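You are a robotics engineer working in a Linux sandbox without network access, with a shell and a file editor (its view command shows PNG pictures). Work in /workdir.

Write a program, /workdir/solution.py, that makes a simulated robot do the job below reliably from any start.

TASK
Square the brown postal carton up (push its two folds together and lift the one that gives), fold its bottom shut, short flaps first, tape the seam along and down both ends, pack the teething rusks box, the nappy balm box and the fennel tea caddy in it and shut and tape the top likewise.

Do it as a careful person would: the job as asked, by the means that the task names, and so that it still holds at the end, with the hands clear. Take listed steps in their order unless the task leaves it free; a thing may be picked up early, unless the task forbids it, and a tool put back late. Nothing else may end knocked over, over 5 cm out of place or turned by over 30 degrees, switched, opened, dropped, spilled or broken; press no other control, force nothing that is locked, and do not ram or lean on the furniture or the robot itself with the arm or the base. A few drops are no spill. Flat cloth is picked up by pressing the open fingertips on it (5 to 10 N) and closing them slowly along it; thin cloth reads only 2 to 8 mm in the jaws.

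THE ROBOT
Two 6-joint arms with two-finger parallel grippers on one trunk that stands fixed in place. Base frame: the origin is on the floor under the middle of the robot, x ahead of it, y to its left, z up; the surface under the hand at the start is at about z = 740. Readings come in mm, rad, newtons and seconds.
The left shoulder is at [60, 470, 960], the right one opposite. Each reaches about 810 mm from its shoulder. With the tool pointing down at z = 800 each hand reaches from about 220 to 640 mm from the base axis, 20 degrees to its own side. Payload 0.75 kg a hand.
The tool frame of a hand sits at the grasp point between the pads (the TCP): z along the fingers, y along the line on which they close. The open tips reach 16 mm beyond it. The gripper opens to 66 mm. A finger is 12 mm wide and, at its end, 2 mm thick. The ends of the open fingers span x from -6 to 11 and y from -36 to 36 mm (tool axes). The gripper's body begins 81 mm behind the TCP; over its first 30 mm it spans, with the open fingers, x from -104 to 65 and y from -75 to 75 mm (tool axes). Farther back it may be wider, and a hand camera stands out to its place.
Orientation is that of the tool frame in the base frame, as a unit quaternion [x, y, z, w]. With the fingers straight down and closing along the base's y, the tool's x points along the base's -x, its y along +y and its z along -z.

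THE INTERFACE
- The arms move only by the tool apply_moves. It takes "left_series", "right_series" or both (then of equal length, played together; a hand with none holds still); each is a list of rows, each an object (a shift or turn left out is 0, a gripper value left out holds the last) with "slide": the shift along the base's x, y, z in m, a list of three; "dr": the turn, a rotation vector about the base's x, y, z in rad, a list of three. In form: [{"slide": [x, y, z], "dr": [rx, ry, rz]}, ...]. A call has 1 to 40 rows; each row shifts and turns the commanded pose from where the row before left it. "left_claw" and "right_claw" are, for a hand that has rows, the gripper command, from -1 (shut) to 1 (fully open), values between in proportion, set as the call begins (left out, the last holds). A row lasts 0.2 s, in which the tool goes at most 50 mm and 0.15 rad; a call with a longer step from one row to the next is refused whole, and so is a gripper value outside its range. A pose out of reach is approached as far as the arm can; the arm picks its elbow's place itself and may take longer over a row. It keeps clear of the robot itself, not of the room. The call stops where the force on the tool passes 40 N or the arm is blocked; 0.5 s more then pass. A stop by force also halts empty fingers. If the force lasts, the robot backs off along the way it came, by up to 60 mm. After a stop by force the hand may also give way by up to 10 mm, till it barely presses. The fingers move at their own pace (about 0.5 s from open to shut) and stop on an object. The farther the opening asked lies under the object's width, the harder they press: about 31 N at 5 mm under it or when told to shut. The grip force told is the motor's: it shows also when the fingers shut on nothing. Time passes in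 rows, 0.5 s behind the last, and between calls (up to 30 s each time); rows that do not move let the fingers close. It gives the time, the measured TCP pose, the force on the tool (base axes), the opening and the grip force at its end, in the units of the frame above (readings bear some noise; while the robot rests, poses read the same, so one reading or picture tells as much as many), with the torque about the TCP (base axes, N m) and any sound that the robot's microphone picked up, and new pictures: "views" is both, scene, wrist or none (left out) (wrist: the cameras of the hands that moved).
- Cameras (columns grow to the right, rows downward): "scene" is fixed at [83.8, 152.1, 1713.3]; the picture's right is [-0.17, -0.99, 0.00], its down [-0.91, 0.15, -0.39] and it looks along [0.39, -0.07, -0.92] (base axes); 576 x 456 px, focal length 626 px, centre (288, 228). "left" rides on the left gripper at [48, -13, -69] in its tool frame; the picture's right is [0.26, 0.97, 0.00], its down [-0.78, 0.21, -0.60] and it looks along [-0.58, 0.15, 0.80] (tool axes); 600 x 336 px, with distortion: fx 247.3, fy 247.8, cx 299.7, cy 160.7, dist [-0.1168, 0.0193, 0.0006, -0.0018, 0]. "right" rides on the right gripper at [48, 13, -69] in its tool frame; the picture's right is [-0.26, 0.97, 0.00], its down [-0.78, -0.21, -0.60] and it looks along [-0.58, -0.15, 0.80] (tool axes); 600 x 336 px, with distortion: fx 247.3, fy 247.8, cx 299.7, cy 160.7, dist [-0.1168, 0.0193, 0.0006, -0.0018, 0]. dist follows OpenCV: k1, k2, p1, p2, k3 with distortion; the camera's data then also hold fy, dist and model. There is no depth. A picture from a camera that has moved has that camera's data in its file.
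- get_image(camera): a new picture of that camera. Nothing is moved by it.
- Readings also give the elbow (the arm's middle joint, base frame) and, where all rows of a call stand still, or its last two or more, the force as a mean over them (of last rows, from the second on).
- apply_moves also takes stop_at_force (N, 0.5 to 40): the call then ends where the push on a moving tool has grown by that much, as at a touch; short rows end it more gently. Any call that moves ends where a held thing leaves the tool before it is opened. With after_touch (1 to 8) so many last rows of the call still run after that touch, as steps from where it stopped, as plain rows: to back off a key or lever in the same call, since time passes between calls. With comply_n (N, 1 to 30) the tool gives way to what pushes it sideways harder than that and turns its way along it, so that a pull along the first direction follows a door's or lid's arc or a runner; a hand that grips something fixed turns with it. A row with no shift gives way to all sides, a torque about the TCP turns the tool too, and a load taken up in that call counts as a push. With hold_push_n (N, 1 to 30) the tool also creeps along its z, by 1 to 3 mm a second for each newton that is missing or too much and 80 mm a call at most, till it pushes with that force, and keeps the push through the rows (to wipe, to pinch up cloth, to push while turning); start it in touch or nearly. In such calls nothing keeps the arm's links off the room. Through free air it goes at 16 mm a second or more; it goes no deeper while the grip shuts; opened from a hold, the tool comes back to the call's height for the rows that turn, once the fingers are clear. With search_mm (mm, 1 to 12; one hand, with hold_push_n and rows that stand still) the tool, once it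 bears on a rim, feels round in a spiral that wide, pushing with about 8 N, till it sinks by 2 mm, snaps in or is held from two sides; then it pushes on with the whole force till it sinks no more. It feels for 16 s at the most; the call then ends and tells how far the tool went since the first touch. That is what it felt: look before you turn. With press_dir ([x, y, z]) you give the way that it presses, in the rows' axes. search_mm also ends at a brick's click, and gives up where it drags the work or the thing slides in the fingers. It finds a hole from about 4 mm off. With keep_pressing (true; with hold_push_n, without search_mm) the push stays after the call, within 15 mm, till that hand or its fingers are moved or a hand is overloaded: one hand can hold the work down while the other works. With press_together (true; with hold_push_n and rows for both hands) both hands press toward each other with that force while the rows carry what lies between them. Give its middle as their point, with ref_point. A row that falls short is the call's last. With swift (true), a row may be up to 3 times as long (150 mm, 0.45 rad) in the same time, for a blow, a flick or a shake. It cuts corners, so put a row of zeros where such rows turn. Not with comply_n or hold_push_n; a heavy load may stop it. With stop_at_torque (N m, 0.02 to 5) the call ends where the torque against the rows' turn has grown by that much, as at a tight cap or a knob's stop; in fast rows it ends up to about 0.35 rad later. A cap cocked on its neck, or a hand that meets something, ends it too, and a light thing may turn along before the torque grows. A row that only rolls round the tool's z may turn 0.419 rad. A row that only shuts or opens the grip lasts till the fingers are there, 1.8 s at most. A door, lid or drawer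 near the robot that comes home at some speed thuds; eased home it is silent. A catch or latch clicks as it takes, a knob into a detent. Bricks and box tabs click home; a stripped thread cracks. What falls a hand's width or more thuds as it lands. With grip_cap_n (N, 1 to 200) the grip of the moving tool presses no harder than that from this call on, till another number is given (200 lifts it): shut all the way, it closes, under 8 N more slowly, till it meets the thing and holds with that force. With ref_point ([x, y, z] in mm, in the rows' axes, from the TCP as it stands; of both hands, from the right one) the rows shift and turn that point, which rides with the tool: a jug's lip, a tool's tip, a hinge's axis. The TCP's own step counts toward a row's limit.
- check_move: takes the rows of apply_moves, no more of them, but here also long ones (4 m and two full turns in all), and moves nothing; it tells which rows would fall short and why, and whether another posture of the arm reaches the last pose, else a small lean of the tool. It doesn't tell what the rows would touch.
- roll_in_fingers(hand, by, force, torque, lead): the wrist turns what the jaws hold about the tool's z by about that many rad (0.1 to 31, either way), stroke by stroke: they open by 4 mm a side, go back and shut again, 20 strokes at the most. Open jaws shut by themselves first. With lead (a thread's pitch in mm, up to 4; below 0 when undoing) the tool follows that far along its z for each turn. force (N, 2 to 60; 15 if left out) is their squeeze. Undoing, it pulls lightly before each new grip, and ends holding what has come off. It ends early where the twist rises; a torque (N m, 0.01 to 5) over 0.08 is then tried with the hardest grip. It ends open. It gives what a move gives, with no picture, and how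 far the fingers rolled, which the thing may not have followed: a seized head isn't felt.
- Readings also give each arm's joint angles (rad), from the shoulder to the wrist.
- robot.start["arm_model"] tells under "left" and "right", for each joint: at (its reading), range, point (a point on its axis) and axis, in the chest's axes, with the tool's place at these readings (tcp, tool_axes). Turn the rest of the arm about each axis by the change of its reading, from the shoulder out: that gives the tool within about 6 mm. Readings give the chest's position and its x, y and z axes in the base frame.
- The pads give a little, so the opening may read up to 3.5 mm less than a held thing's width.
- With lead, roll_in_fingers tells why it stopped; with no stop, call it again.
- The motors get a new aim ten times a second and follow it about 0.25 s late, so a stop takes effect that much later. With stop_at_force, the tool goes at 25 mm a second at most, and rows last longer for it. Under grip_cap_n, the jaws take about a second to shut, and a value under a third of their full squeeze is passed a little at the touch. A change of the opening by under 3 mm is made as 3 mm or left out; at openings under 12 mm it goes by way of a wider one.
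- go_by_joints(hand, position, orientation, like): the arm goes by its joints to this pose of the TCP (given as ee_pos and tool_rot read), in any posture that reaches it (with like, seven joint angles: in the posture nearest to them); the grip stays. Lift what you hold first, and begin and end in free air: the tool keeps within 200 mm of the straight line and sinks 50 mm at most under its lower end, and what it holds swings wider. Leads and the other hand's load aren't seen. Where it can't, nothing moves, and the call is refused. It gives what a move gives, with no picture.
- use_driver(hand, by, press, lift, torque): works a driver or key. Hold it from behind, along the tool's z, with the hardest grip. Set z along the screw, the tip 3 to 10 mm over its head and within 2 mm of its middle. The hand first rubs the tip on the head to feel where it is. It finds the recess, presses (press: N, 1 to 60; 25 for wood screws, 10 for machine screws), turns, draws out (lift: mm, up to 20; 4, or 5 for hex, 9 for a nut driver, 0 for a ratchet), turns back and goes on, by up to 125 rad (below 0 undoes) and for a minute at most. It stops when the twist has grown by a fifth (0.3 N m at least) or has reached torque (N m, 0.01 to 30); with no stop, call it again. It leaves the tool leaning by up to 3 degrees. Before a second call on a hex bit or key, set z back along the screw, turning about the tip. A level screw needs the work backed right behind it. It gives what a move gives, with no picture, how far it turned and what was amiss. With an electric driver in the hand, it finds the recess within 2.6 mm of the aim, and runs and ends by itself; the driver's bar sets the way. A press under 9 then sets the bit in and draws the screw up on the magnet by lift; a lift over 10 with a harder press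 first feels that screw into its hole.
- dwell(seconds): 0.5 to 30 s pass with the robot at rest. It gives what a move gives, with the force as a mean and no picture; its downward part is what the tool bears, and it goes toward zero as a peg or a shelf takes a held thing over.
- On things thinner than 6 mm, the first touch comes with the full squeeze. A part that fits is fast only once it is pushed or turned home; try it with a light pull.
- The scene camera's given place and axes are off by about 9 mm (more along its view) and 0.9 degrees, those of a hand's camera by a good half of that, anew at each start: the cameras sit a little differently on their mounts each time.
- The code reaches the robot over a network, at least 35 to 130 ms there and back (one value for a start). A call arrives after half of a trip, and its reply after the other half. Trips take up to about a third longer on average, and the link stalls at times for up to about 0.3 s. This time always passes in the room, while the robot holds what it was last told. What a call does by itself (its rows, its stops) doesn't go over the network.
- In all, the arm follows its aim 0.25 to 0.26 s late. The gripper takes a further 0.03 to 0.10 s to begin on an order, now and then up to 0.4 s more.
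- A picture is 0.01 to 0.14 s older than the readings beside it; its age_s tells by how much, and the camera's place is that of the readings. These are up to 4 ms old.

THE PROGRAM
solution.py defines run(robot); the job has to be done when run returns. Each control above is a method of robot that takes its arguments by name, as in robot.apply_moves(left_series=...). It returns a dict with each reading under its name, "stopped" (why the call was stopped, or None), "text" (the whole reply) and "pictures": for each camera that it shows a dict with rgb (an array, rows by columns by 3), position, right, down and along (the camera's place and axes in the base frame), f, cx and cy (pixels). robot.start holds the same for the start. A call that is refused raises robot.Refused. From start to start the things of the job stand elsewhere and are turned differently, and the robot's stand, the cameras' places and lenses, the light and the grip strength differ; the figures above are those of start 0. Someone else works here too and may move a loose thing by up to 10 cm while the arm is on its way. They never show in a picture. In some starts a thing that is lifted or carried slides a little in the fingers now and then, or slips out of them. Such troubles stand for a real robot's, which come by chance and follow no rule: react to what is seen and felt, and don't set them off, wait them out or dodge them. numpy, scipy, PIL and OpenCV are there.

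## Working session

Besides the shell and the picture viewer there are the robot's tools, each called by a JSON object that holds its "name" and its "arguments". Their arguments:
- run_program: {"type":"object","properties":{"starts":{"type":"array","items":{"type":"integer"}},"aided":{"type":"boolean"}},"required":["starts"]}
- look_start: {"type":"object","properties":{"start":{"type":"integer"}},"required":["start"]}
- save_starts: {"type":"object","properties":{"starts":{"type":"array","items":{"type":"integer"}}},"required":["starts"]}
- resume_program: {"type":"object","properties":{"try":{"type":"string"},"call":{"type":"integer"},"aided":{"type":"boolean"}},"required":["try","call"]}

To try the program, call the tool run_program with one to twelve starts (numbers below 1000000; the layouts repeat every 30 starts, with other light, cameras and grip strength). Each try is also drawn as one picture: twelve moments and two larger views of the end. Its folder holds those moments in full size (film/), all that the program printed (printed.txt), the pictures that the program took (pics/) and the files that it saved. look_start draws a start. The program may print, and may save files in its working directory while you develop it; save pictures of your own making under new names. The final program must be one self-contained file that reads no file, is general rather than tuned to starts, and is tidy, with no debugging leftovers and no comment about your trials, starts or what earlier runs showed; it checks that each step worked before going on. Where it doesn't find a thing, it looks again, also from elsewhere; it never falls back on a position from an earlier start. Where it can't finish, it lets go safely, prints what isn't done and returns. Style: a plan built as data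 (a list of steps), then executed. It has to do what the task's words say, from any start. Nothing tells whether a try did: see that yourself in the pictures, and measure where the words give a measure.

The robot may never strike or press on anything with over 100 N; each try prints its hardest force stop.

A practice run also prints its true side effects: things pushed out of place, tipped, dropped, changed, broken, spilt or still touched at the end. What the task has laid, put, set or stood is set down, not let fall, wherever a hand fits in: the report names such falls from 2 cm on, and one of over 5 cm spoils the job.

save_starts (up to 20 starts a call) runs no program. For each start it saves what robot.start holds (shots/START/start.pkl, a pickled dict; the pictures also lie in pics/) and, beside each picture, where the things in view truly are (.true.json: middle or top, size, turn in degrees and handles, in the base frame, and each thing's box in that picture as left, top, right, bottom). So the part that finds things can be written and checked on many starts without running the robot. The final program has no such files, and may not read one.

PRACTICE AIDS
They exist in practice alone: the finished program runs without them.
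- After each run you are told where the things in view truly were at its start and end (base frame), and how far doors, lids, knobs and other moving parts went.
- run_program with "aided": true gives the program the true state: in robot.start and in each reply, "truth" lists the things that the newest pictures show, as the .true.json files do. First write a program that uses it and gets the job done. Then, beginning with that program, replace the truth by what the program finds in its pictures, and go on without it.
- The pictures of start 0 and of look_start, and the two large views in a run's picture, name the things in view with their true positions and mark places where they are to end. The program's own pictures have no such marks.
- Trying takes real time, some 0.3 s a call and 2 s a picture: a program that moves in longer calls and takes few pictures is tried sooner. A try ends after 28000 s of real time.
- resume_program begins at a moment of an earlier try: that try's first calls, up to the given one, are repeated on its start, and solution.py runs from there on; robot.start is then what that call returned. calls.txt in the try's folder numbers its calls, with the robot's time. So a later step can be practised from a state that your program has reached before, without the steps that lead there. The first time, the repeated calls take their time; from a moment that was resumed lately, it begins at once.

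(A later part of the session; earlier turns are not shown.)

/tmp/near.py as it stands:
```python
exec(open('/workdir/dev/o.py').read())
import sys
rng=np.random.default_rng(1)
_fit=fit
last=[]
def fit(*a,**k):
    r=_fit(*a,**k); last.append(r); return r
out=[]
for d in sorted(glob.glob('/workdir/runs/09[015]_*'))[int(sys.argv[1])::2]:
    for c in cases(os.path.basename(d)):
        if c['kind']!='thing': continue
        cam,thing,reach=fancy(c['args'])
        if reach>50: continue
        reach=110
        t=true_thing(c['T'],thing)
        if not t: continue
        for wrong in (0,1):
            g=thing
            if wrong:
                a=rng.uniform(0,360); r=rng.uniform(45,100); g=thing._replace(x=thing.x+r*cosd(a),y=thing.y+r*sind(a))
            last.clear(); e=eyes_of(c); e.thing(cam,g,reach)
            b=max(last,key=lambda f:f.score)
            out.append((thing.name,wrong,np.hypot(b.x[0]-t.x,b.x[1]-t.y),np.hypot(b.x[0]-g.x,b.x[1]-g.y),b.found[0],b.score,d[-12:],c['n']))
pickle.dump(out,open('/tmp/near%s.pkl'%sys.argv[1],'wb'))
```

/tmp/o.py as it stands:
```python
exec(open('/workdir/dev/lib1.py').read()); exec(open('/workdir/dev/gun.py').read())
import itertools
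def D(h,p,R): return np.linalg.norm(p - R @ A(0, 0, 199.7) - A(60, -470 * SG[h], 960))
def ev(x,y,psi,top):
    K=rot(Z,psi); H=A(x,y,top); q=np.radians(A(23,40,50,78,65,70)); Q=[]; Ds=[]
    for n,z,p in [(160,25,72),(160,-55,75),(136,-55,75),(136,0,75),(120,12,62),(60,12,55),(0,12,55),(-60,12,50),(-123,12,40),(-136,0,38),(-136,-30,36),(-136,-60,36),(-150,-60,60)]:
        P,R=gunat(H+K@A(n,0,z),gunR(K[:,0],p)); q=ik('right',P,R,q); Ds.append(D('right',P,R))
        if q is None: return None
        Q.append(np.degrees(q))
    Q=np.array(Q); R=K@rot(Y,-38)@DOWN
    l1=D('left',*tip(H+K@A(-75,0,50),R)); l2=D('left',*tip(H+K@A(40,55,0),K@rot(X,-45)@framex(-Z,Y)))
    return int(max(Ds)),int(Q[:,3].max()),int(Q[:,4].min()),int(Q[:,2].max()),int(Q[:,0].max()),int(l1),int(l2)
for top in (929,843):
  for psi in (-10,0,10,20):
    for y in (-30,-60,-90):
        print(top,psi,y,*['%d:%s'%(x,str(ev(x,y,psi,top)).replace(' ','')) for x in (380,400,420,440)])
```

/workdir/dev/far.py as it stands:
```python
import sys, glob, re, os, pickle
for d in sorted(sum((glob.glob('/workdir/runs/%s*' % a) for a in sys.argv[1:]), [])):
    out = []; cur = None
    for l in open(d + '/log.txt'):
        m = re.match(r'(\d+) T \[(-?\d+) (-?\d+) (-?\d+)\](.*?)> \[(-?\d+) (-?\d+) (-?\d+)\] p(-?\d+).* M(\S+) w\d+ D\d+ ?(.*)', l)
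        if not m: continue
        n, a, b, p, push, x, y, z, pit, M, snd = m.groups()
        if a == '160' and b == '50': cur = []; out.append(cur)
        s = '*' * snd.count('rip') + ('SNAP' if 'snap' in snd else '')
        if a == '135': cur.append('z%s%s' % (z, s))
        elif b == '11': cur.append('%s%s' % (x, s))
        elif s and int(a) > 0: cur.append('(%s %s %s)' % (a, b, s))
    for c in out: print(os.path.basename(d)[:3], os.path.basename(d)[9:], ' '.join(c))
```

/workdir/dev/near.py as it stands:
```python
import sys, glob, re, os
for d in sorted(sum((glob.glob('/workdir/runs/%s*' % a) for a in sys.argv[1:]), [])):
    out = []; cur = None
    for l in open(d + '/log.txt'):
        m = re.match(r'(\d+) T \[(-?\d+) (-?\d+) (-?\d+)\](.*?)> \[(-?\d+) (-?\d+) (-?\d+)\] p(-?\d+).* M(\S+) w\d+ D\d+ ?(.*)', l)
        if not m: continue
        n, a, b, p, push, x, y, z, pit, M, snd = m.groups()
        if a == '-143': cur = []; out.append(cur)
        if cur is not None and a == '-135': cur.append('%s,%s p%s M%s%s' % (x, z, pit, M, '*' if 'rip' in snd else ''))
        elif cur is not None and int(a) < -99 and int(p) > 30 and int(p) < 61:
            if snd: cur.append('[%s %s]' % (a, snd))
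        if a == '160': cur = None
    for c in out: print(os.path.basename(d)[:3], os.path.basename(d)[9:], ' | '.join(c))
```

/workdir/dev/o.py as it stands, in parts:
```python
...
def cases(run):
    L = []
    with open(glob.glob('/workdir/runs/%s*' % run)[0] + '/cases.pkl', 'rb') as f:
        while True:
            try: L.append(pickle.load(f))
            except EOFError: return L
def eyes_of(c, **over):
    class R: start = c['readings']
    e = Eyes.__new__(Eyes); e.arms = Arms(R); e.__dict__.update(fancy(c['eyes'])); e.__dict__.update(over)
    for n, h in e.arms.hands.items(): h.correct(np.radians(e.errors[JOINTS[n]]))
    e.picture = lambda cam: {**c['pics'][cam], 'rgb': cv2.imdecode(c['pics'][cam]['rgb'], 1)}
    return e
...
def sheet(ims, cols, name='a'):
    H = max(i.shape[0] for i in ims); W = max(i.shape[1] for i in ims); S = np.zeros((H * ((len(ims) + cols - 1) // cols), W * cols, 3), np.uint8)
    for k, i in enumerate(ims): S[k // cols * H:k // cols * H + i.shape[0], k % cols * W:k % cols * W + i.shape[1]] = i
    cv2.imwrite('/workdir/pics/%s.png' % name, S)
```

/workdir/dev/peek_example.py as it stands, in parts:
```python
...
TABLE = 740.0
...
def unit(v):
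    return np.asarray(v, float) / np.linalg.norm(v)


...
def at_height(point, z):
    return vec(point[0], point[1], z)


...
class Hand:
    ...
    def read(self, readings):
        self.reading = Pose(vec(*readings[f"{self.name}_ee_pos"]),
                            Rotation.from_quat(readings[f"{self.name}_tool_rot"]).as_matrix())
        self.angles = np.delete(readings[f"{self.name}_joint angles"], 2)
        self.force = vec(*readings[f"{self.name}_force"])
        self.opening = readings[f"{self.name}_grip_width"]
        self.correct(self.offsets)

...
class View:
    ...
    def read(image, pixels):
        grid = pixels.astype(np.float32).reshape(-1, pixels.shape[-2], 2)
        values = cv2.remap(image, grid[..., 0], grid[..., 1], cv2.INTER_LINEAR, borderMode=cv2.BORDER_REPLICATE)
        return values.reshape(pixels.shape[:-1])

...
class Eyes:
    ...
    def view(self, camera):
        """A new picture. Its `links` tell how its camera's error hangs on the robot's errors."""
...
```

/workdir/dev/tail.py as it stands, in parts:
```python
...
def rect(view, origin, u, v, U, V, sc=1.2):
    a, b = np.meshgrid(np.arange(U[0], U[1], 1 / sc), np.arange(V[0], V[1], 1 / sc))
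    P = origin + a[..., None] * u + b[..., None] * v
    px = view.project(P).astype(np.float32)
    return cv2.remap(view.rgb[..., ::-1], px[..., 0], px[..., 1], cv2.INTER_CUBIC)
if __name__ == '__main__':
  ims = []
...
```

{"name": "run_program", "arguments": {"starts": [107,103,120,91,102,109,44,101], "aided": true}}

```text
start 107: the program ran to its end; ended at 1109 s after 591 calls; force stops 0; side effects: none; picture: runs/102_start107/film.png
truly, at the start (base frame, mm): brown postal carton middle [399.0, 21.0, 742.0], turned -79.0 degrees; teething rusks box middle [460.0, 330.0, 779.0], turned -74.0 degrees; brown postal carton inside top [355.0, 12.0, 828.0], turned -79.0 degrees; nappy balm box middle [292.0, 281.0, 761.0], turned -70.0 degrees; fennel tea caddy middle [376.0, 306.0, 780.0], turned -74.0 degrees; brown postal carton front bottom flap middle [307.0, 3.0, 742.0], turned to 0.0 degrees (shut 90.0, open 0.0); brown postal carton left bottom flap middle [304.0, 38.0, 749.0], turned to 0.0 degrees (shut 90.0, open 0.0); brown postal carton left wall middle [392.0, 55.0, 749.0], turned to 2.0 degrees (shut 90.0, open 0.0); brown postal carton back bottom flap middle [339.0, -164.0, 752.0], turned to 0.0 degrees (shut 90.0, open 0.0); brown postal carton back wall middle [431.0, -146.0, 752.0], turned to 178.0 degrees (shut 90.0, open 0.0); brown postal carton front top flap middle [491.0, 39.0, 742.0], turned to 0.0 degrees (shut 90.0, open 0.0); brown postal carton left top flap middle [480.0, 73.0, 749.0], turned to 0.0 degrees (shut 90.0, open 0.0); brown postal carton back top flap middle [523.0, -128.0, 752.0], turned to 0.0 degrees (shut 90.0, open 0.0); cream goods tray middle [378.0, 306.0, 747.0], turned -74.0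 degrees; red tape gun middle [505.0, -390.0, 769.0], turned 6.0 degrees
truly, at the end (base frame, mm): brown postal carton middle [364.0, 17.0, 792.0], turned 12.0 degrees; cream goods tray middle [378.0, 306.0, 747.0], turned -74.0 degrees; brown postal carton back wall middle [406.0, -152.0, 792.0], turned to 92.0 degrees (shut 90.0, open 0.0); brown postal carton back top flap middle [397.0, -109.0, 843.0], turned to 90.0 degrees (shut 90.0, open 0.0); brown postal carton left top flap middle [308.0, -83.0, 839.0], turned to 90.0 degrees (shut 90.0, open 0.0); red tape gun middle [519.0, -390.0, 769.0], turned 7.0 degrees; brown postal carton left wall middle [266.0, -93.0, 792.0], turned to 88.0 degrees (shut 90.0, open 0.0); brown postal carton front top flap middle [373.0, -25.0, 843.0], turned to 90.3 degrees (shut 90.0, open 0.0); brown postal carton right top flap middle [462.0, -52.0, 835.0], turned to 95.1 degrees (shut 90.0, open 0.0); brown postal carton right wall middle [504.0, -41.0, 792.0], turned to 88.0 degrees (shut 90.0, open 0.0)
truly, parts that move: brown postal carton front bottom flap turns from 90 (shut) to 0 (open) degrees: 0 at the start, -32.9 to 90.5 on the way, 90 at the end; brown postal carton left bottom flap turns from 90 (shut) to 0 (open) degrees: 0 at the start, 0 to 158.4 on the way, 89.8 at the end; brown postal carton left wall turns from 90 (shut) to 0 (open) degrees: 2 at the start, 2 to 131.7 on the way, 88 at the end; brown postal carton back bottom flap turns from 90 (shut) to 0 (open) degrees: 0 at the start, -32.5 to 90.4 on the way, 90.1 at the end; brown postal carton back wall turns from 90 (shut) to 0 (open) degrees: 178 at the start, 48.3 to 178 on the way, 92 at the end; brown postal carton front top flap turns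 from 90 (shut) to 0 (open) degrees: 0 at the start, -50.1 to 90.3 on the way, 90.3 at the end; brown postal carton left top flap turns from 90 (shut) to 0 (open) degrees: 0 at the start, 0 to 94.4 on the way, 90 at the end; brown postal carton back top flap turns from 90 (shut) to 0 (open) degrees: 0 at the start, -50.6 to 90.4 on the way, 90 at the end
The carton is packed and taped.

start 103: the program ran to its end; ended at 1120 s after 602 calls; force stops 0; side effects: none; picture: runs/102_start103/film.png
truly, at the start (base frame, mm): brown postal carton middle [353.0, 1.0, 742.0], turned -85.0 degrees; teething rusks box middle [510.0, 250.0, 779.0], turned -99.0 degrees; brown postal carton inside top [309.0, -3.0, 828.0], turned -85.0 degrees; nappy balm box middle [337.0, 277.0, 761.0], turned -95.0 degrees; fennel tea caddy middle [424.0, 264.0, 780.0], turned -99.0 degrees; brown postal carton left wall middle [350.0, 36.0, 749.0], turned to 2.0 degrees (shut 90.0, open 0.0); brown postal carton back wall middle [368.0, -169.0, 752.0], turned to 178.0 degrees (shut 90.0, open 0.0); brown postal carton front bottom flap middle [260.0, -8.0, 742.0], turned to 0.0 degrees (shut 90.0, open 0.0); brown postal carton left bottom flap middle [261.0, 28.0, 749.0], turned to 0.0 degrees (shut 90.0, open 0.0); brown postal carton front top flap middle [447.0, 9.0, 742.0], turned to 0.0 degrees (shut 90.0, open 0.0); brown postal carton left top flap middle [440.0, 44.0, 749.0], turned to 0.0 degrees (shut 90.0, open 0.0); brown postal carton back bottom flap middle [275.0, -177.0, 752.0], turned to 0.0 degrees (shut 90.0, open 0.0); brown postal carton back top flap middle [462.0, -160.0, 752.0], turned to 0.0 degrees (shut 90.0, open 0.0); cream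 goods tray middle [426.0, 263.0, 747.0], turned -99.0 degrees; red tape gun middle [358.0, -369.0, 769.0], turned 15.0 degrees
truly, at the end (base frame, mm): brown postal carton middle [363.0, 20.0, 792.0], turned 13.0 degrees; red tape gun middle [370.0, -367.0, 769.0], turned 15.0 degrees; cream goods tray middle [426.0, 263.0, 747.0], turned -99.0 degrees; brown postal carton back wall middle [406.0, -149.0, 792.0], turned to 92.1 degrees (shut 90.0, open 0.0); brown postal carton back top flap middle [397.0, -106.0, 843.0], turned to 89.9 degrees (shut 90.0, open 0.0); brown postal carton left top flap middle [308.0, -80.0, 839.0], turned to 90.0 degrees (shut 90.0, open 0.0); brown postal carton left wall middle [266.0, -91.0, 792.0], turned to 87.9 degrees (shut 90.0, open 0.0); brown postal carton front top flap middle [372.0, -23.0, 843.0], turned to 90.3 degrees (shut 90.0, open 0.0); brown postal carton right top flap middle [462.0, -49.0, 835.0], turned to 95.1 degrees (shut 90.0, open 0.0); brown postal carton right wall middle [504.0, -38.0, 792.0], turned to 87.9 degrees (shut 90.0, open 0.0)
truly, parts that move: brown postal carton left wall turns from 90 (shut) to 0 (open) degrees: 2 at the start, 2 to 131.4 on the way, 87.9 at the end; brown postal carton back wall turns from 90 (shut) to 0 (open) degrees: 178 at the start, 48.6 to 178 on the way, 92.1 at the end; brown postal carton front bottom flap turns from 90 (shut) to 0 (open) degrees: 0 at the start, -30.9 to 90.5 on the way, 90 at the end; brown postal carton left bottom flap turns from 90 (shut) to 0 (open) degrees: 0 at the start, 0 to 160.8 on the way, 89.8 at the end; brown postal carton front top flap turns from 90 (shut) to 0 (open) degrees: 0 at the start, -52.5 to 90.3 on the way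, 90.3 at the end; brown postal carton left top flap turns from 90 (shut) to 0 (open) degrees: 0 at the start, 0 to 97 on the way, 90 at the end; brown postal carton back bottom flap turns from 90 (shut) to 0 (open) degrees: 0 at the start, -33.2 to 90.4 on the way, 90.1 at the end; brown postal carton back top flap turns from 90 (shut) to 0 (open) degrees: 0 at the start, -51.3 to 90.4 on the way, 89.9 at the end
The carton is packed and taped.

start 120: the program ran to its end; ended at 1139 s after 590 calls; force stops 0; side effects: none; picture: runs/102_start120/film.png
truly, at the start (base frame, mm): brown postal carton middle [447.0, 34.0, 742.0], turned -96.0 degrees; teething rusks box middle [491.0, 326.0, 779.0], turned -80.0 degrees; brown postal carton inside top [403.0, 39.0, 828.0], turned -96.0 degrees; nappy balm box middle [319.0, 297.0, 761.0], turned -76.0 degrees; fennel tea caddy middle [405.0, 312.0, 780.0], turned -80.0 degrees; brown postal carton back bottom flap middle [337.0, -125.0, 752.0], turned to 0.0 degrees (shut 90.0, open 0.0); brown postal carton back wall middle [430.0, -135.0, 752.0], turned to 178.0 degrees (shut 90.0, open 0.0); brown postal carton front bottom flap middle [354.0, 44.0, 742.0], turned to 0.0 degrees (shut 90.0, open 0.0); brown postal carton left bottom flap middle [361.0, 78.0, 749.0], turned to 0.0 degrees (shut 90.0, open 0.0); cream goods tray middle [407.0, 312.0, 747.0], turned -80.0 degrees; brown postal carton left wall middle [451.0, 69.0, 749.0], turned to 2.0 degrees (shut 90.0, open 0.0); brown postal carton back top flap middle [524.0, -144.0, 752.0], turned to 0.0 degrees (shut 90.0, open 0.0); brown postal carton front top flap middle [541.0, 25.0, 742.0], turned to 0.0 degrees (shut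 90.0, open 0.0); brown postal carton left top flap middle [540.0, 61.0, 749.0], turned to 0.0 degrees (shut 90.0, open 0.0); red tape gun middle [412.0, -336.0, 769.0], turned 5.0 degrees
truly, at the end (base frame, mm): brown postal carton middle [363.0, 18.0, 792.0], turned 13.0 degrees; red tape gun middle [423.0, -335.0, 769.0], turned 5.0 degrees; cream goods tray middle [407.0, 312.0, 747.0], turned -80.0 degrees; brown postal carton back wall middle [408.0, -149.0, 792.0], turned to 92.3 degrees (shut 90.0, open 0.0); brown postal carton back top flap middle [398.0, -107.0, 843.0], turned to 90.0 degrees (shut 90.0, open 0.0); brown postal carton left top flap middle [308.0, -82.0, 839.0], turned to 90.0 degrees (shut 90.0, open 0.0); brown postal carton left wall middle [267.0, -93.0, 792.0], turned to 87.7 degrees (shut 90.0, open 0.0); brown postal carton front top flap middle [372.0, -24.0, 843.0], turned to 90.3 degrees (shut 90.0, open 0.0); brown postal carton right top flap middle [463.0, -49.0, 835.0], turned to 96.1 degrees (shut 90.0, open 0.0); brown postal carton right wall middle [504.0, -38.0, 792.0], turned to 87.7 degrees (shut 90.0, open 0.0)
truly, parts that move: brown postal carton back bottom flap turns from 90 (shut) to 0 (open) degrees: 0 at the start, -33.2 to 90.4 on the way, 90.1 at the end; brown postal carton back wall turns from 90 (shut) to 0 (open) degrees: 178 at the start, 48.1 to 178 on the way, 92.3 at the end; brown postal carton front bottom flap turns from 90 (shut) to 0 (open) degrees: 0 at the start, -32.1 to 90.4 on the way, 90.1 at the end; brown postal carton left bottom flap turns from 90 (shut) to 0 (open) degrees: 0 at the start, -0.6 to 156 on the way, 89.8 at the end; brown postal carton left wall turns from 90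 (shut) to 0 (open) degrees: 2 at the start, 2 to 131.9 on the way, 87.7 at the end; brown postal carton back top flap turns from 90 (shut) to 0 (open) degrees: 0 at the start, -50.6 to 90.4 on the way, 90 at the end; brown postal carton front top flap turns from 90 (shut) to 0 (open) degrees: 0 at the start, -50.1 to 90.3 on the way, 90.3 at the end; brown postal carton left top flap turns from 90 (shut) to 0 (open) degrees: 0 at the start, 0 to 92.3 on the way, 90 at the end
The carton is packed and taped.

start 91: the program ran to its end; ended at 1139 s after 602 calls; force stops 0; side effects: none; picture: runs/102_start91/film.png
truly, at the start (base frame, mm): brown postal carton middle [381.0, 5.0, 742.0], turned -86.0 degrees; teething rusks box middle [516.0, 367.0, 779.0], turned -68.0 degrees; brown postal carton inside top [337.0, 2.0, 828.0], turned -86.0 degrees; nappy balm box middle [354.0, 302.0, 761.0], turned -64.0 degrees; fennel tea caddy middle [436.0, 334.0, 780.0], turned -68.0 degrees; brown postal carton left bottom flap middle [289.0, 34.0, 749.0], turned to 0.0 degrees (shut 90.0, open 0.0); brown postal carton front bottom flap middle [288.0, -1.0, 742.0], turned to 0.0 degrees (shut 90.0, open 0.0); brown postal carton left wall middle [379.0, 40.0, 749.0], turned to 2.0 degrees (shut 90.0, open 0.0); brown postal carton back bottom flap middle [300.0, -171.0, 752.0], turned to 0.0 degrees (shut 90.0, open 0.0); brown postal carton back wall middle [393.0, -164.0, 752.0], turned to 178.0 degrees (shut 90.0, open 0.0); brown postal carton left top flap middle [468.0, 47.0, 749.0], turned to 0.0 degrees (shut 90.0, open 0.0); brown postal carton front top flap middle [475.0, 12.0, 742.0], turned to 0.0 degrees (shut 90.0, open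 0.0); cream goods tray middle [437.0, 335.0, 747.0], turned -68.0 degrees; brown postal carton back top flap middle [487.0, -158.0, 752.0], turned to 0.0 degrees (shut 90.0, open 0.0)
truly, at the end (base frame, mm): brown postal carton middle [365.0, 19.0, 792.0], turned 13.0 degrees; cream goods tray middle [437.0, 335.0, 747.0], turned -68.0 degrees; red tape gun middle [478.0, -388.0, 769.0], turned 27.0 degrees; brown postal carton back wall middle [406.0, -150.0, 792.0], turned to 90.8 degrees (shut 90.0, open 0.0); brown postal carton back top flap middle [396.0, -108.0, 843.0], turned to 89.9 degrees (shut 90.0, open 0.0); brown postal carton left top flap middle [309.0, -83.0, 839.0], turned to 90.0 degrees (shut 90.0, open 0.0); brown postal carton left wall middle [267.0, -93.0, 792.0], turned to 89.2 degrees (shut 90.0, open 0.0); brown postal carton front top flap middle [375.0, -23.0, 843.0], turned to 90.3 degrees (shut 90.0, open 0.0); brown postal carton right top flap middle [463.0, -48.0, 834.0], turned to 97.0 degrees (shut 90.0, open 0.0); brown postal carton right wall middle [504.0, -38.0, 792.0], turned to 89.2 degrees (shut 90.0, open 0.0)
truly, parts that move: brown postal carton left bottom flap turns from 90 (shut) to 0 (open) degrees: 0 at the start, 0 to 157.4 on the way, 89.8 at the end; brown postal carton front bottom flap turns from 90 (shut) to 0 (open) degrees: 0 at the start, -30 to 90.8 on the way, 90 at the end; brown postal carton left wall turns from 90 (shut) to 0 (open) degrees: 2 at the start, 2 to 134.2 on the way, 89.2 at the end; brown postal carton back bottom flap turns from 90 (shut) to 0 (open) degrees: 0 at the start, -33 to 90.7 on the way, 90.1 at the end; brown postal carton back wall turns from 90 (shut) to 0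 (open) degrees: 178 at the start, 45.8 to 178 on the way, 90.8 at the end; brown postal carton left top flap turns from 90 (shut) to 0 (open) degrees: 0 at the start, -0.7 to 92.5 on the way, 90 at the end; brown postal carton front top flap turns from 90 (shut) to 0 (open) degrees: 0 at the start, -50.8 to 90.3 on the way, 90.3 at the end; brown postal carton back top flap turns from 90 (shut) to 0 (open) degrees: 0 at the start, -50.6 to 90.4 on the way, 89.9 at the end
The carton is packed and taped.

start 102: the program ran to its end; ended at 1139 s after 616 calls; force stops 0; side effects: none; picture: runs/102_start102/film.png
truly, at the start (base frame, mm): brown postal carton middle [459.0, 12.0, 742.0], turned -97.0 degrees; teething rusks box middle [496.0, 339.0, 779.0], turned -68.0 degrees; brown postal carton inside top [415.0, 18.0, 828.0], turned -97.0 degrees; nappy balm box middle [334.0, 275.0, 761.0], turned -64.0 degrees; fennel tea caddy middle [416.0, 307.0, 780.0], turned -68.0 degrees; brown postal carton back bottom flap middle [346.0, -145.0, 752.0], turned to 0.0 degrees (shut 90.0, open 0.0); brown postal carton front bottom flap middle [366.0, 23.0, 742.0], turned to 0.0 degrees (shut 90.0, open 0.0); brown postal carton left bottom flap middle [374.0, 58.0, 749.0], turned to 0.0 degrees (shut 90.0, open 0.0); brown postal carton back wall middle [439.0, -156.0, 752.0], turned to 178.0 degrees (shut 90.0, open 0.0); brown postal carton left wall middle [463.0, 47.0, 749.0], turned to 2.0 degrees (shut 90.0, open 0.0); cream goods tray middle [417.0, 308.0, 747.0], turned -68.0 degrees; brown postal carton back top flap middle [532.0, -168.0, 752.0], turned to 0.0 degrees (shut 90.0, open 0.0); brown postal carton front top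 flap middle [552.0, 1.0, 742.0], turned to 0.0 degrees (shut 90.0, open 0.0); brown postal carton left top flap middle [553.0, 36.0, 749.0], turned to 0.0 degrees (shut 90.0, open 0.0); red tape gun middle [396.0, -389.0, 769.0], turned 12.0 degrees
truly, at the end (base frame, mm): red tape gun middle [411.0, -386.0, 769.0], turned 12.0 degrees; cream goods tray middle [417.0, 308.0, 747.0], turned -68.0 degrees; brown postal carton back wall middle [399.0, -153.0, 792.0], turned to 92.2 degrees (shut 90.0, open 0.0); brown postal carton back top flap middle [390.0, -111.0, 843.0], turned to 89.9 degrees (shut 90.0, open 0.0); brown postal carton left top flap middle [300.0, -85.0, 839.0], turned to 90.0 degrees (shut 90.0, open 0.0); brown postal carton left wall middle [258.0, -96.0, 792.0], turned to 87.8 degrees (shut 90.0, open 0.0); brown postal carton front top flap middle [364.0, -27.0, 843.0], turned to 90.3 degrees (shut 90.0, open 0.0); brown postal carton right top flap middle [454.0, -53.0, 835.0], turned to 95.5 degrees (shut 90.0, open 0.0); brown postal carton right wall middle [496.0, -43.0, 792.0], turned to 87.8 degrees (shut 90.0, open 0.0)
truly, parts that move: brown postal carton back bottom flap turns from 90 (shut) to 0 (open) degrees: 0 at the start, -32.5 to 90.4 on the way, 90.1 at the end; brown postal carton front bottom flap turns from 90 (shut) to 0 (open) degrees: 0 at the start, -31.7 to 90.4 on the way, 90.1 at the end; brown postal carton left bottom flap turns from 90 (shut) to 0 (open) degrees: 0 at the start, -0.6 to 158.3 on the way, 89.8 at the end; brown postal carton back wall turns from 90 (shut) to 0 (open) degrees: 178 at the start, 49.3 to 178 on the way, 92.2 at the end; brown postal carton left wall turns from 90 (shut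) to 0 (open) degrees: 2 at the start, 2 to 130.7 on the way, 87.8 at the end; brown postal carton back top flap turns from 90 (shut) to 0 (open) degrees: 0 at the start, -50.4 to 90.4 on the way, 89.9 at the end; brown postal carton front top flap turns from 90 (shut) to 0 (open) degrees: 0 at the start, -49.7 to 90.3 on the way, 90.3 at the end; brown postal carton left top flap turns from 90 (shut) to 0 (open) degrees: 0 at the start, -1 to 93.8 on the way, 90 at the end
The carton is packed and taped.

start 109: the program ran to its end; ended at 1111 s after 604 calls; force stops 0; side effects: none; picture: runs/102_start109/film.png
truly, at the start (base frame, mm): brown postal carton middle [368.0, 42.0, 742.0], turned -70.0 degrees; teething rusks box middle [489.0, 304.0, 779.0], turned -82.0 degrees; brown postal carton inside top [326.0, 27.0, 828.0], turned -70.0 degrees; nappy balm box middle [316.0, 279.0, 761.0], turned -78.0 degrees; fennel tea caddy middle [403.0, 291.0, 780.0], turned -82.0 degrees; brown postal carton front bottom flap middle [280.0, 10.0, 742.0], turned to 0.0 degrees (shut 90.0, open 0.0); brown postal carton left wall middle [357.0, 75.0, 749.0], turned to 2.0 degrees (shut 90.0, open 0.0); brown postal carton left bottom flap middle [272.0, 45.0, 749.0], turned to 0.0 degrees (shut 90.0, open 0.0); brown postal carton back wall middle [425.0, -118.0, 752.0], turned to 178.0 degrees (shut 90.0, open 0.0); brown postal carton back bottom flap middle [337.0, -150.0, 752.0], turned to 0.0 degrees (shut 90.0, open 0.0); brown postal carton front top flap middle [457.0, 73.0, 742.0], turned to 0.0 degrees (shut 90.0, open 0.0); brown postal carton left top flap middle [441.0, 105.0, 749.0], turned to 0.0 degrees (shut 90.0,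 open 0.0); brown postal carton back top flap middle [514.0, -87.0, 752.0], turned to 0.0 degrees (shut 90.0, open 0.0); cream goods tray middle [405.0, 292.0, 747.0], turned -82.0 degrees; red tape gun middle [507.0, -360.0, 769.0], turned -16.0 degrees
truly, at the end (base frame, mm): brown postal carton middle [358.0, 15.0, 792.0], turned 12.0 degrees; cream goods tray middle [405.0, 292.0, 747.0], turned -82.0 degrees; brown postal carton back wall middle [402.0, -153.0, 792.0], turned to 92.3 degrees (shut 90.0, open 0.0); brown postal carton back top flap middle [392.0, -111.0, 843.0], turned to 89.9 degrees (shut 90.0, open 0.0); brown postal carton left top flap middle [303.0, -84.0, 839.0], turned to 90.0 degrees (shut 90.0, open 0.0); red tape gun middle [516.0, -360.0, 769.0], turned -16.0 degrees; brown postal carton left wall middle [261.0, -95.0, 792.0], turned to 87.7 degrees (shut 90.0, open 0.0); brown postal carton front top flap middle [367.0, -27.0, 843.0], turned to 90.3 degrees (shut 90.0, open 0.0); brown postal carton right top flap middle [457.0, -53.0, 835.0], turned to 95.0 degrees (shut 90.0, open 0.0); brown postal carton right wall middle [499.0, -43.0, 792.0], turned to 87.7 degrees (shut 90.0, open 0.0)
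truly, parts that move: brown postal carton front bottom flap turns from 90 (shut) to 0 (open) degrees: 0 at the start, -31.3 to 90.4 on the way, 90 at the end; brown postal carton left wall turns from 90 (shut) to 0 (open) degrees: 2 at the start, 2 to 131.3 on the way, 87.7 at the end; brown postal carton left bottom flap turns from 90 (shut) to 0 (open) degrees: 0 at the start, -0.1 to 157.4 on the way, 89.8 at the end; brown postal carton back wall turns from 90 (shut) to 0 (open) degrees: 178 at the start, 48.7 to 178 on the way, 92.3 at the end; brown postal carton back bottom flap turns from 90 (shut) to 0 (open) degrees: 0 at the start, -32.3 to 90.4 on the way, 90 at the end; brown postal carton front top flap turns from 90 (shut) to 0 (open) degrees: 0 at the start, -50.7 to 90.3 on the way, 90.3 at the end; brown postal carton left top flap turns from 90 (shut) to 0 (open) degrees: 0 at the start, 0 to 92.6 on the way, 90 at the end; brown postal carton back top flap turns from 90 (shut) to 0 (open) degrees: 0 at the start, -51.9 to 90.4 on the way, 89.9 at the end
The carton is packed and taped.

start 44: the program ran to its end; ended at 1136 s after 623 calls; force stops 0; side effects: none; picture: runs/102_start44/film.png
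truly, at the start (base frame, mm): brown postal carton middle [383.0, 43.0, 742.0], turned -88.0 degrees; teething rusks box middle [513.0, 339.0, 779.0], turned -89.0 degrees; brown postal carton inside top [338.0, 42.0, 828.0], turned -88.0 degrees; nappy balm box middle [338.0, 336.0, 761.0], turned -85.0 degrees; fennel tea caddy middle [426.0, 337.0, 780.0], turned -89.0 degrees; brown postal carton front bottom flap middle [289.0, 40.0, 742.0], turned to 0.0 degrees (shut 90.0, open 0.0); brown postal carton left bottom flap middle [292.0, 76.0, 749.0], turned to 0.0 degrees (shut 90.0, open 0.0); brown postal carton back bottom flap middle [294.0, -129.0, 752.0], turned to 0.0 degrees (shut 90.0, open 0.0); brown postal carton left wall middle [381.0, 79.0, 749.0], turned to 2.0 degrees (shut 90.0, open 0.0); brown postal carton back wall middle [388.0, -126.0, 752.0], turned to 178.0 degrees (shut 90.0, open 0.0); cream goods tray middle [428.0, 337.0, 747.0], turned -89.0 degrees; brown postal carton left top flap middle [471.0, 81.0, 749.0], turned to 0.0 degrees (shut 90.0, open 0.0); brown postal carton front top flap middle [476.0, 46.0, 742.0], turned to 0.0 degrees (shut 90.0, open 0.0); brown postal carton back top flap middle [482.0, -123.0, 752.0], turned to 0.0 degrees (shut 90.0, open 0.0)
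truly, at the end (base frame, mm): brown postal carton middle [360.0, 21.0, 792.0], turned 13.0 degrees; cream goods tray middle [428.0, 337.0, 747.0], turned -89.0 degrees; red tape gun middle [467.0, -374.0, 769.0], turned 12.0 degrees; brown postal carton back wall middle [403.0, -147.0, 792.0], turned to 92.1 degrees (shut 90.0, open 0.0); brown postal carton back top flap middle [394.0, -105.0, 843.0], turned to 89.8 degrees (shut 90.0, open 0.0); brown postal carton left top flap middle [305.0, -79.0, 839.0], turned to 90.0 degrees (shut 90.0, open 0.0); brown postal carton left wall middle [263.0, -90.0, 792.0], turned to 87.9 degrees (shut 90.0, open 0.0); brown postal carton front top flap middle [369.0, -21.0, 843.0], turned to 90.3 degrees (shut 90.0, open 0.0); brown postal carton right top flap middle [459.0, -48.0, 835.0], turned to 95.9 degrees (shut 90.0, open 0.0); brown postal carton right wall middle [501.0, -37.0, 792.0], turned to 87.9 degrees (shut 90.0, open 0.0)
truly, parts that move: brown postal carton front bottom flap turns from 90 (shut) to 0 (open) degrees: 0 at the start, -30.1 to 90.4 on the way, 90 at the end; brown postal carton left bottom flap turns from 90 (shut) to 0 (open) degrees: 0 at the start, -0.8 to 156.4 on the way, 89.8 at the end; brown postal carton back bottom flap turns from 90 (shut) to 0 (open) degrees: 0 at the start, -31.1 to 90.5 on the way, 90.1 at the end; brown postal carton left wall turns from 90 (shut) to 0 (open) degrees: 2 at the start, 2 to 134.4 on the way, 87.9 at the end; brown postal carton back wall turns from 90 (shut) to 0 (open) degrees: 178 at the start, 45.6 to 178 on the way, 92.1 at the end; brown postal carton left top flap turns from 90 (shut) to 0 (open) degrees: 0 at the start, -1.1 to 92.5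 on the way, 90 at the end; brown postal carton front top flap turns from 90 (shut) to 0 (open) degrees: 0 at the start, -51.3 to 90.3 on the way, 90.3 at the end; brown postal carton back top flap turns from 90 (shut) to 0 (open) degrees: 0 at the start, -50.5 to 90.4 on the way, 89.8 at the end
The carton is packed and taped.

start 101: the program ran to its end; ended at 1125 s after 579 calls; force stops 0; side effects: none; picture: runs/102_start101/film.png
truly, at the start (base frame, mm): teething rusks box middle [513.0, 284.0, 779.0], turned -95.0 degrees; brown postal carton inside top [407.0, 29.0, 828.0], turned -108.0 degrees; nappy balm box middle [339.0, 300.0, 761.0], turned -91.0 degrees; fennel tea caddy middle [426.0, 292.0, 780.0], turned -95.0 degrees; brown postal carton front bottom flap middle [361.0, 44.0, 742.0], turned to 0.0 degrees (shut 90.0, open 0.0); brown postal carton back bottom flap middle [308.0, -118.0, 752.0], turned to 0.0 degrees (shut 90.0, open 0.0); brown postal carton left bottom flap middle [375.0, 76.0, 749.0], turned to 0.0 degrees (shut 90.0, open 0.0); brown postal carton back wall middle [397.0, -147.0, 752.0], turned to 178.0 degrees (shut 90.0, open 0.0); brown postal carton left wall middle [461.0, 48.0, 749.0], turned to 2.0 degrees (shut 90.0, open 0.0); brown postal carton right bottom flap middle [300.0, -152.0, 745.0], turned to -0.0 degrees (shut 90.0, open 0.0); brown postal carton right wall middle [386.0, -180.0, 745.0], turned to 2.0 degrees (shut 90.0, open 0.0); brown postal carton front top flap middle [539.0, -15.0, 742.0], turned to 0.0 degrees (shut 90.0, open 0.0); brown postal carton back top flap middle [486.0, -176.0, 752.0], turned to 0.0 degrees (shut 90.0, open 0.0); brown postal carton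 left top flap middle [546.0, 20.0, 749.0], turned to 0.0 degrees (shut 90.0, open 0.0); brown postal carton right top flap middle [471.0, -208.0, 745.0], turned to -0.0 degrees (shut 90.0, open 0.0); cream goods tray middle [428.0, 292.0, 747.0], turned -95.0 degrees
truly, at the end (base frame, mm): red tape gun middle [428.0, -433.0, 769.0], turned -13.0 degrees; cream goods tray middle [428.0, 292.0, 747.0], turned -95.0 degrees; brown postal carton back wall middle [407.0, -155.0, 792.0], turned to 91.9 degrees (shut 90.0, open 0.0); brown postal carton back top flap middle [398.0, -113.0, 843.0], turned to 89.9 degrees (shut 90.0, open 0.0); brown postal carton left top flap middle [309.0, -86.0, 839.0], turned to 90.0 degrees (shut 90.0, open 0.0); brown postal carton left wall middle [267.0, -97.0, 792.0], turned to 88.1 degrees (shut 90.0, open 0.0); brown postal carton front top flap middle [374.0, -29.0, 843.0], turned to 90.3 degrees (shut 90.0, open 0.0); brown postal carton right top flap middle [463.0, -55.0, 837.0], turned to 93.0 degrees (shut 90.0, open 0.0); brown postal carton right wall middle [505.0, -45.0, 792.0], turned to 88.1 degrees (shut 90.0, open 0.0)
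truly, parts that move: brown postal carton front bottom flap turns from 90 (shut) to 0 (open) degrees: 0 at the start, -32.7 to 90.5 on the way, 90.1 at the end; brown postal carton back bottom flap turns from 90 (shut) to 0 (open) degrees: 0 at the start, -32.8 to 90.5 on the way, 90 at the end; brown postal carton left bottom flap turns from 90 (shut) to 0 (open) degrees: 0 at the start, -0.1 to 157.5 on the way, 89.8 at the end; brown postal carton back wall turns from 90 (shut) to 0 (open) degrees: 178 at the start, 48.6 to 178 on the way, 91.9 at the end; brown postal carton left wall turns from 90 (shut) to 0 (open) degrees: 2 at the start, 2 to 131.4 on the way, 88.1 at the end; brown postal carton right bottom flap turns from 90 (shut) to 0 (open) degrees: -0 at the start, -0 to 155.8 on the way, 89.8 at the end; brown postal carton right wall turns from 90 (shut) to 0 (open) degrees: 2 at the start, 2 to 131.4 on the way, 88.1 at the end; brown postal carton front top flap turns from 90 (shut) to 0 (open) degrees: 0 at the start, -50.2 to 90.3 on the way, 90.3 at the end
The carton is packed and taped.
```

```bash
cd /workdir; python3 dev/near.py 102; python3 dev/far.py 102; dev/LS 102 | grep -v "square_up.*held thing" | grep -v END; cat > dev/tail2.py <<'EOF'
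# rectified near end walls from the right hand's look after each taping
exec(open('/workdir/dev/tail.py').read().split("if __name__")[0])
ims = []
for d in sorted(sum((glob.glob('/workdir/runs/%s*' % a) for a in sys.argv[1:]), [])):
    for C in cases(os.path.basename(d)):
        if C['kind'] != 'colour' or C['args'][0] != 'right': continue
        e = eyes_of(C); cam, col, G = C['args']; G = np.array(G); v = e.view('right')
        o = (G[0, 0] + G[-1, 0]) / 2; u = unit(G[0, 0] - G[-1, 0]); o = at_height(o, TABLE + (188.75 if o[2] > 880 else 104.5))
        im = rect(v, o, u, -Z, (-55, 55), (-8, 112), 1.4)
        im = np.clip(im * (150. / np.median(im[..., 2])), 0, 255).astype(np.uint8)
        for t in range(0, 101, 10): cv2.line(im, (0, int((t + 8) * 1.4)), (10 if t % 50 else 20, int((t + 8) * 1.4)), (255, 255, 255), 1)
        cv2.putText(im, os.path.basename(d)[9:] + ('b' if o[2] > 880 else 't'), (60, 160), 0, .5, (0, 255, 255), 1); ims.append(im)
sheet(ims, 8)
EOF
python3 dev/tail2.py 102; grep -h "COLOUR tape" runs/102_*/log.txt | awk 'NR%2==0'
```

```text
102 101 -135,-14 p28 M0.9* | -137,-32 p29 M1.0* | -136,-47 p30 M1.0* | [-165 snap]
102 101 -137,-14 p30 M1.0* | -137,-33 p31 M1.0* | -136,-47 p32 M1.1* | [-165 snap]
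102 102 -137,-24 p32 M0.7 | -136,-30 p34 M0.8 | -136,-34 p35 M0.9* | -135,-49 p36 M0.9* | [-165 snap]
102 102 -136,-26 p34 M0.8 | -137,-30 p36 M0.8 | -136,-32 p36 M0.9* | -136,-49 p38 M1.0* | [-165 snap]
102 103 -137,-24 p33 M0.8* | -136,-42 p33 M0.8 | -136,-52 p35 M0.9* | [-165 snap]
102 103 -136,-24 p33 M0.8* | -137,-42 p34 M0.9* | -136,-52 p36 M1.0 | [-165 snap]
102 107 -136,-18 p30 M0.8* | -135,-36 p31 M0.8* | -136,-48 p32 M0.9* | [-165 snap]
102 107 -136,-20 p31 M0.9* | -137,-38 p33 M0.9* | -136,-48 p34 M1.1* | [-165 snap]
102 109 -136,-22 p31 M0.7 | -137,-27 p32 M0.8* | -137,-43 p33 M0.9* | -136,-50 p34 M0.9 | [-165 snap]
102 109 -137,-25 p32 M0.8 | -136,-28 p34 M0.9* | -137,-46 p35 M0.9* | [-165 snap]
102 120 -136,-22 p31 M0.7* | -135,-40 p32 M0.8* | -135,-54 p34 M0.9* | [-165 snap]
102 120 -137,-27 p34 M0.9* | -136,-45 p35 M0.9* | [-165 snap]
102 44 -135,-22 p31 M0.6 | -136,-26 p32 M0.8 | -136,-31 p33 M0.7 | -135,-33 p34 M0.8* | -137,-55 p37 M0.8* | [-165 snap]
102 44 -136,-26 p32 M0.6 | -135,-30 p33 M0.7 | -138,-31 p34 M0.8 | -136,-35 p36 M0.9* | -136,-53 p37 M1.0* | [-165 snap]
102 91 -137,-26 p33 M0.8* | -136,-47 p34 M0.6 | -138,-49 p36 M0.8* | [-165 snap]
102 91 -135,-19 p31 M0.7 | -136,-26 p34 M0.8* | -137,-44 p35 M0.9* | [-165 snap]
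102 101 z-47* z-31* z-9* 101* 78* 49* 19** -12* -42** -70* -102** -111
102 101 z-49* z-32* z-11* 103* 83* 53** 23* -6* -38* -65** -97* -112*
102 102 z-49 z-49 z-50 z-51* z-32* z-11* 103* 84* 55** 27* -5** -30* -63* -92* -111*
102 102 z-50 z-50 z-50 z-51* z-35* z-13 z-12* 104* 88* 59* 27* -3** -31* -61* -91** -112*
102 103 z-49 z-49 z-48* z-33* z-11* 109* 97* 69* 41** 10* -21** -51* -79** -110*
102 103 z-48 z-48 z-48* z-32* z-10* 103* 80* 50** 18* -11** -44* -75** -103* -111*
102 107 z-48* z-33* z-10* 102* 82* 53* 23* -6** -35* -65** -94* -111*
102 107 z-46 z-46* z-31* z-9 z-9* 107* 88* 58* 30** 0* -30** -62* -91** -114*
102 109 z-49 z-48 z-48* z-32* z-10* 106* 90* 59** 28* -4** -31* -62** -90* -111*
102 109 z-48 z-48 z-48* z-33* z-10 z-10* 108* 95* 66* 36** 4* -24* -54** -86** -110*
102 120 z-47* z-32* z-8* 103* 83* 56* 27* -5** -31* -62* -96* -107*
102 120 z-49 z-50* z-34* z-12 z-11* 108* 89* 63* 33** 4* -25* -56* -84** -113*
102 44 z-47 z-47 z-47 z-47* z-31 z-11* 108* 97* 69* 38** 9* -21** -50* -80** -110*
102 44 z-49 z-49 z-50 z-50* z-35* z-13 z-12* 107* 88* 62* 31* 2* -28** -58* -89** -111*
102 91 z-45 z-45 z-46* z-28* z-4* 107* 94* 64* 34** 5* -25* -54* -85** -110*
102 91 z-45 z-46 z-45* z-29* z-7 z-6* 107* 90* 61* 32** -1* -27** -57* -87** -112*
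## 102_start101
## 102_start102
## 102_start103
## 102_start107
## 102_start109
## 102_start120
## 102_start44
20 tape_seam: !! joints right [91 -134 948] [82 -4 164 175 61 -63] [82 -3 164 175 63 -63]
20 tape_seam: !! joints right [90 -135 941] [79 -5 164 171 60 -60] [83 0 165 176 66 -64]
20 tape_seam: !! joints right [95 -134 939] [77 -3 164 171 64 -65] [82 3 165 177 70 -70]
20 tape_seam: !! joints right [94 -131 939] [76 -2 163 171 64 -67] [82 3 164 176 70 -72]
## 102_start91
279 COLOUR tape [50 48 48 50 48 49 51 49 49 27 3 1 -1 -1 0]
575 COLOUR tape [51 51 52 51 50 49 49 48 49 52 48 43 43 40 43]
296 COLOUR tape [52 54 52 51 50 49 48 48 49 49 51 49 40 10 2]
612 COLOUR tape [51 51 50 50 51 50 51 52 51 53 51 49 51 52 53]
290 COLOUR tape [40 38 34 33 37 36 36 36 36 36 36 37 17 1 0]
598 COLOUR tape [36 37 37 36 36 38 36 35 36 36 36 37 36 37 37]
283 COLOUR tape [53 51 50 50 50 50 49 48 50 50 48 12 1 0 0]
587 COLOUR tape [51 51 50 51 51 52 52 51 51 50 51 47 45 41 40]
288 COLOUR tape [6 15 20 33 16 27 43 33 47 30 3 2 1 2 1]
600 COLOUR tape [36 48 50 50 50 50 51 51 50 50 52 52 52 53 59]
286 COLOUR tape [55 54 53 53 51 52 52 50 49 50 50 50 19 2 1]
586 COLOUR tape [53 53 53 52 56 54 52 54 53 51 52 53 47 40 37]
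295 COLOUR tape [57 54 53 51 51 51 52 51 52 52 51 32 4 -1 0]
619 COLOUR tape [54 52 53 53 53 54 52 53 54 54 55 52 48 43 40]
289 COLOUR tape [47 46 46 45 47 48 48 47 47 47 34 3 1 -1 -1]
598 COLOUR tape [47 47 46 47 48 47 46 47 48 47 47 46 42 38 33]
```

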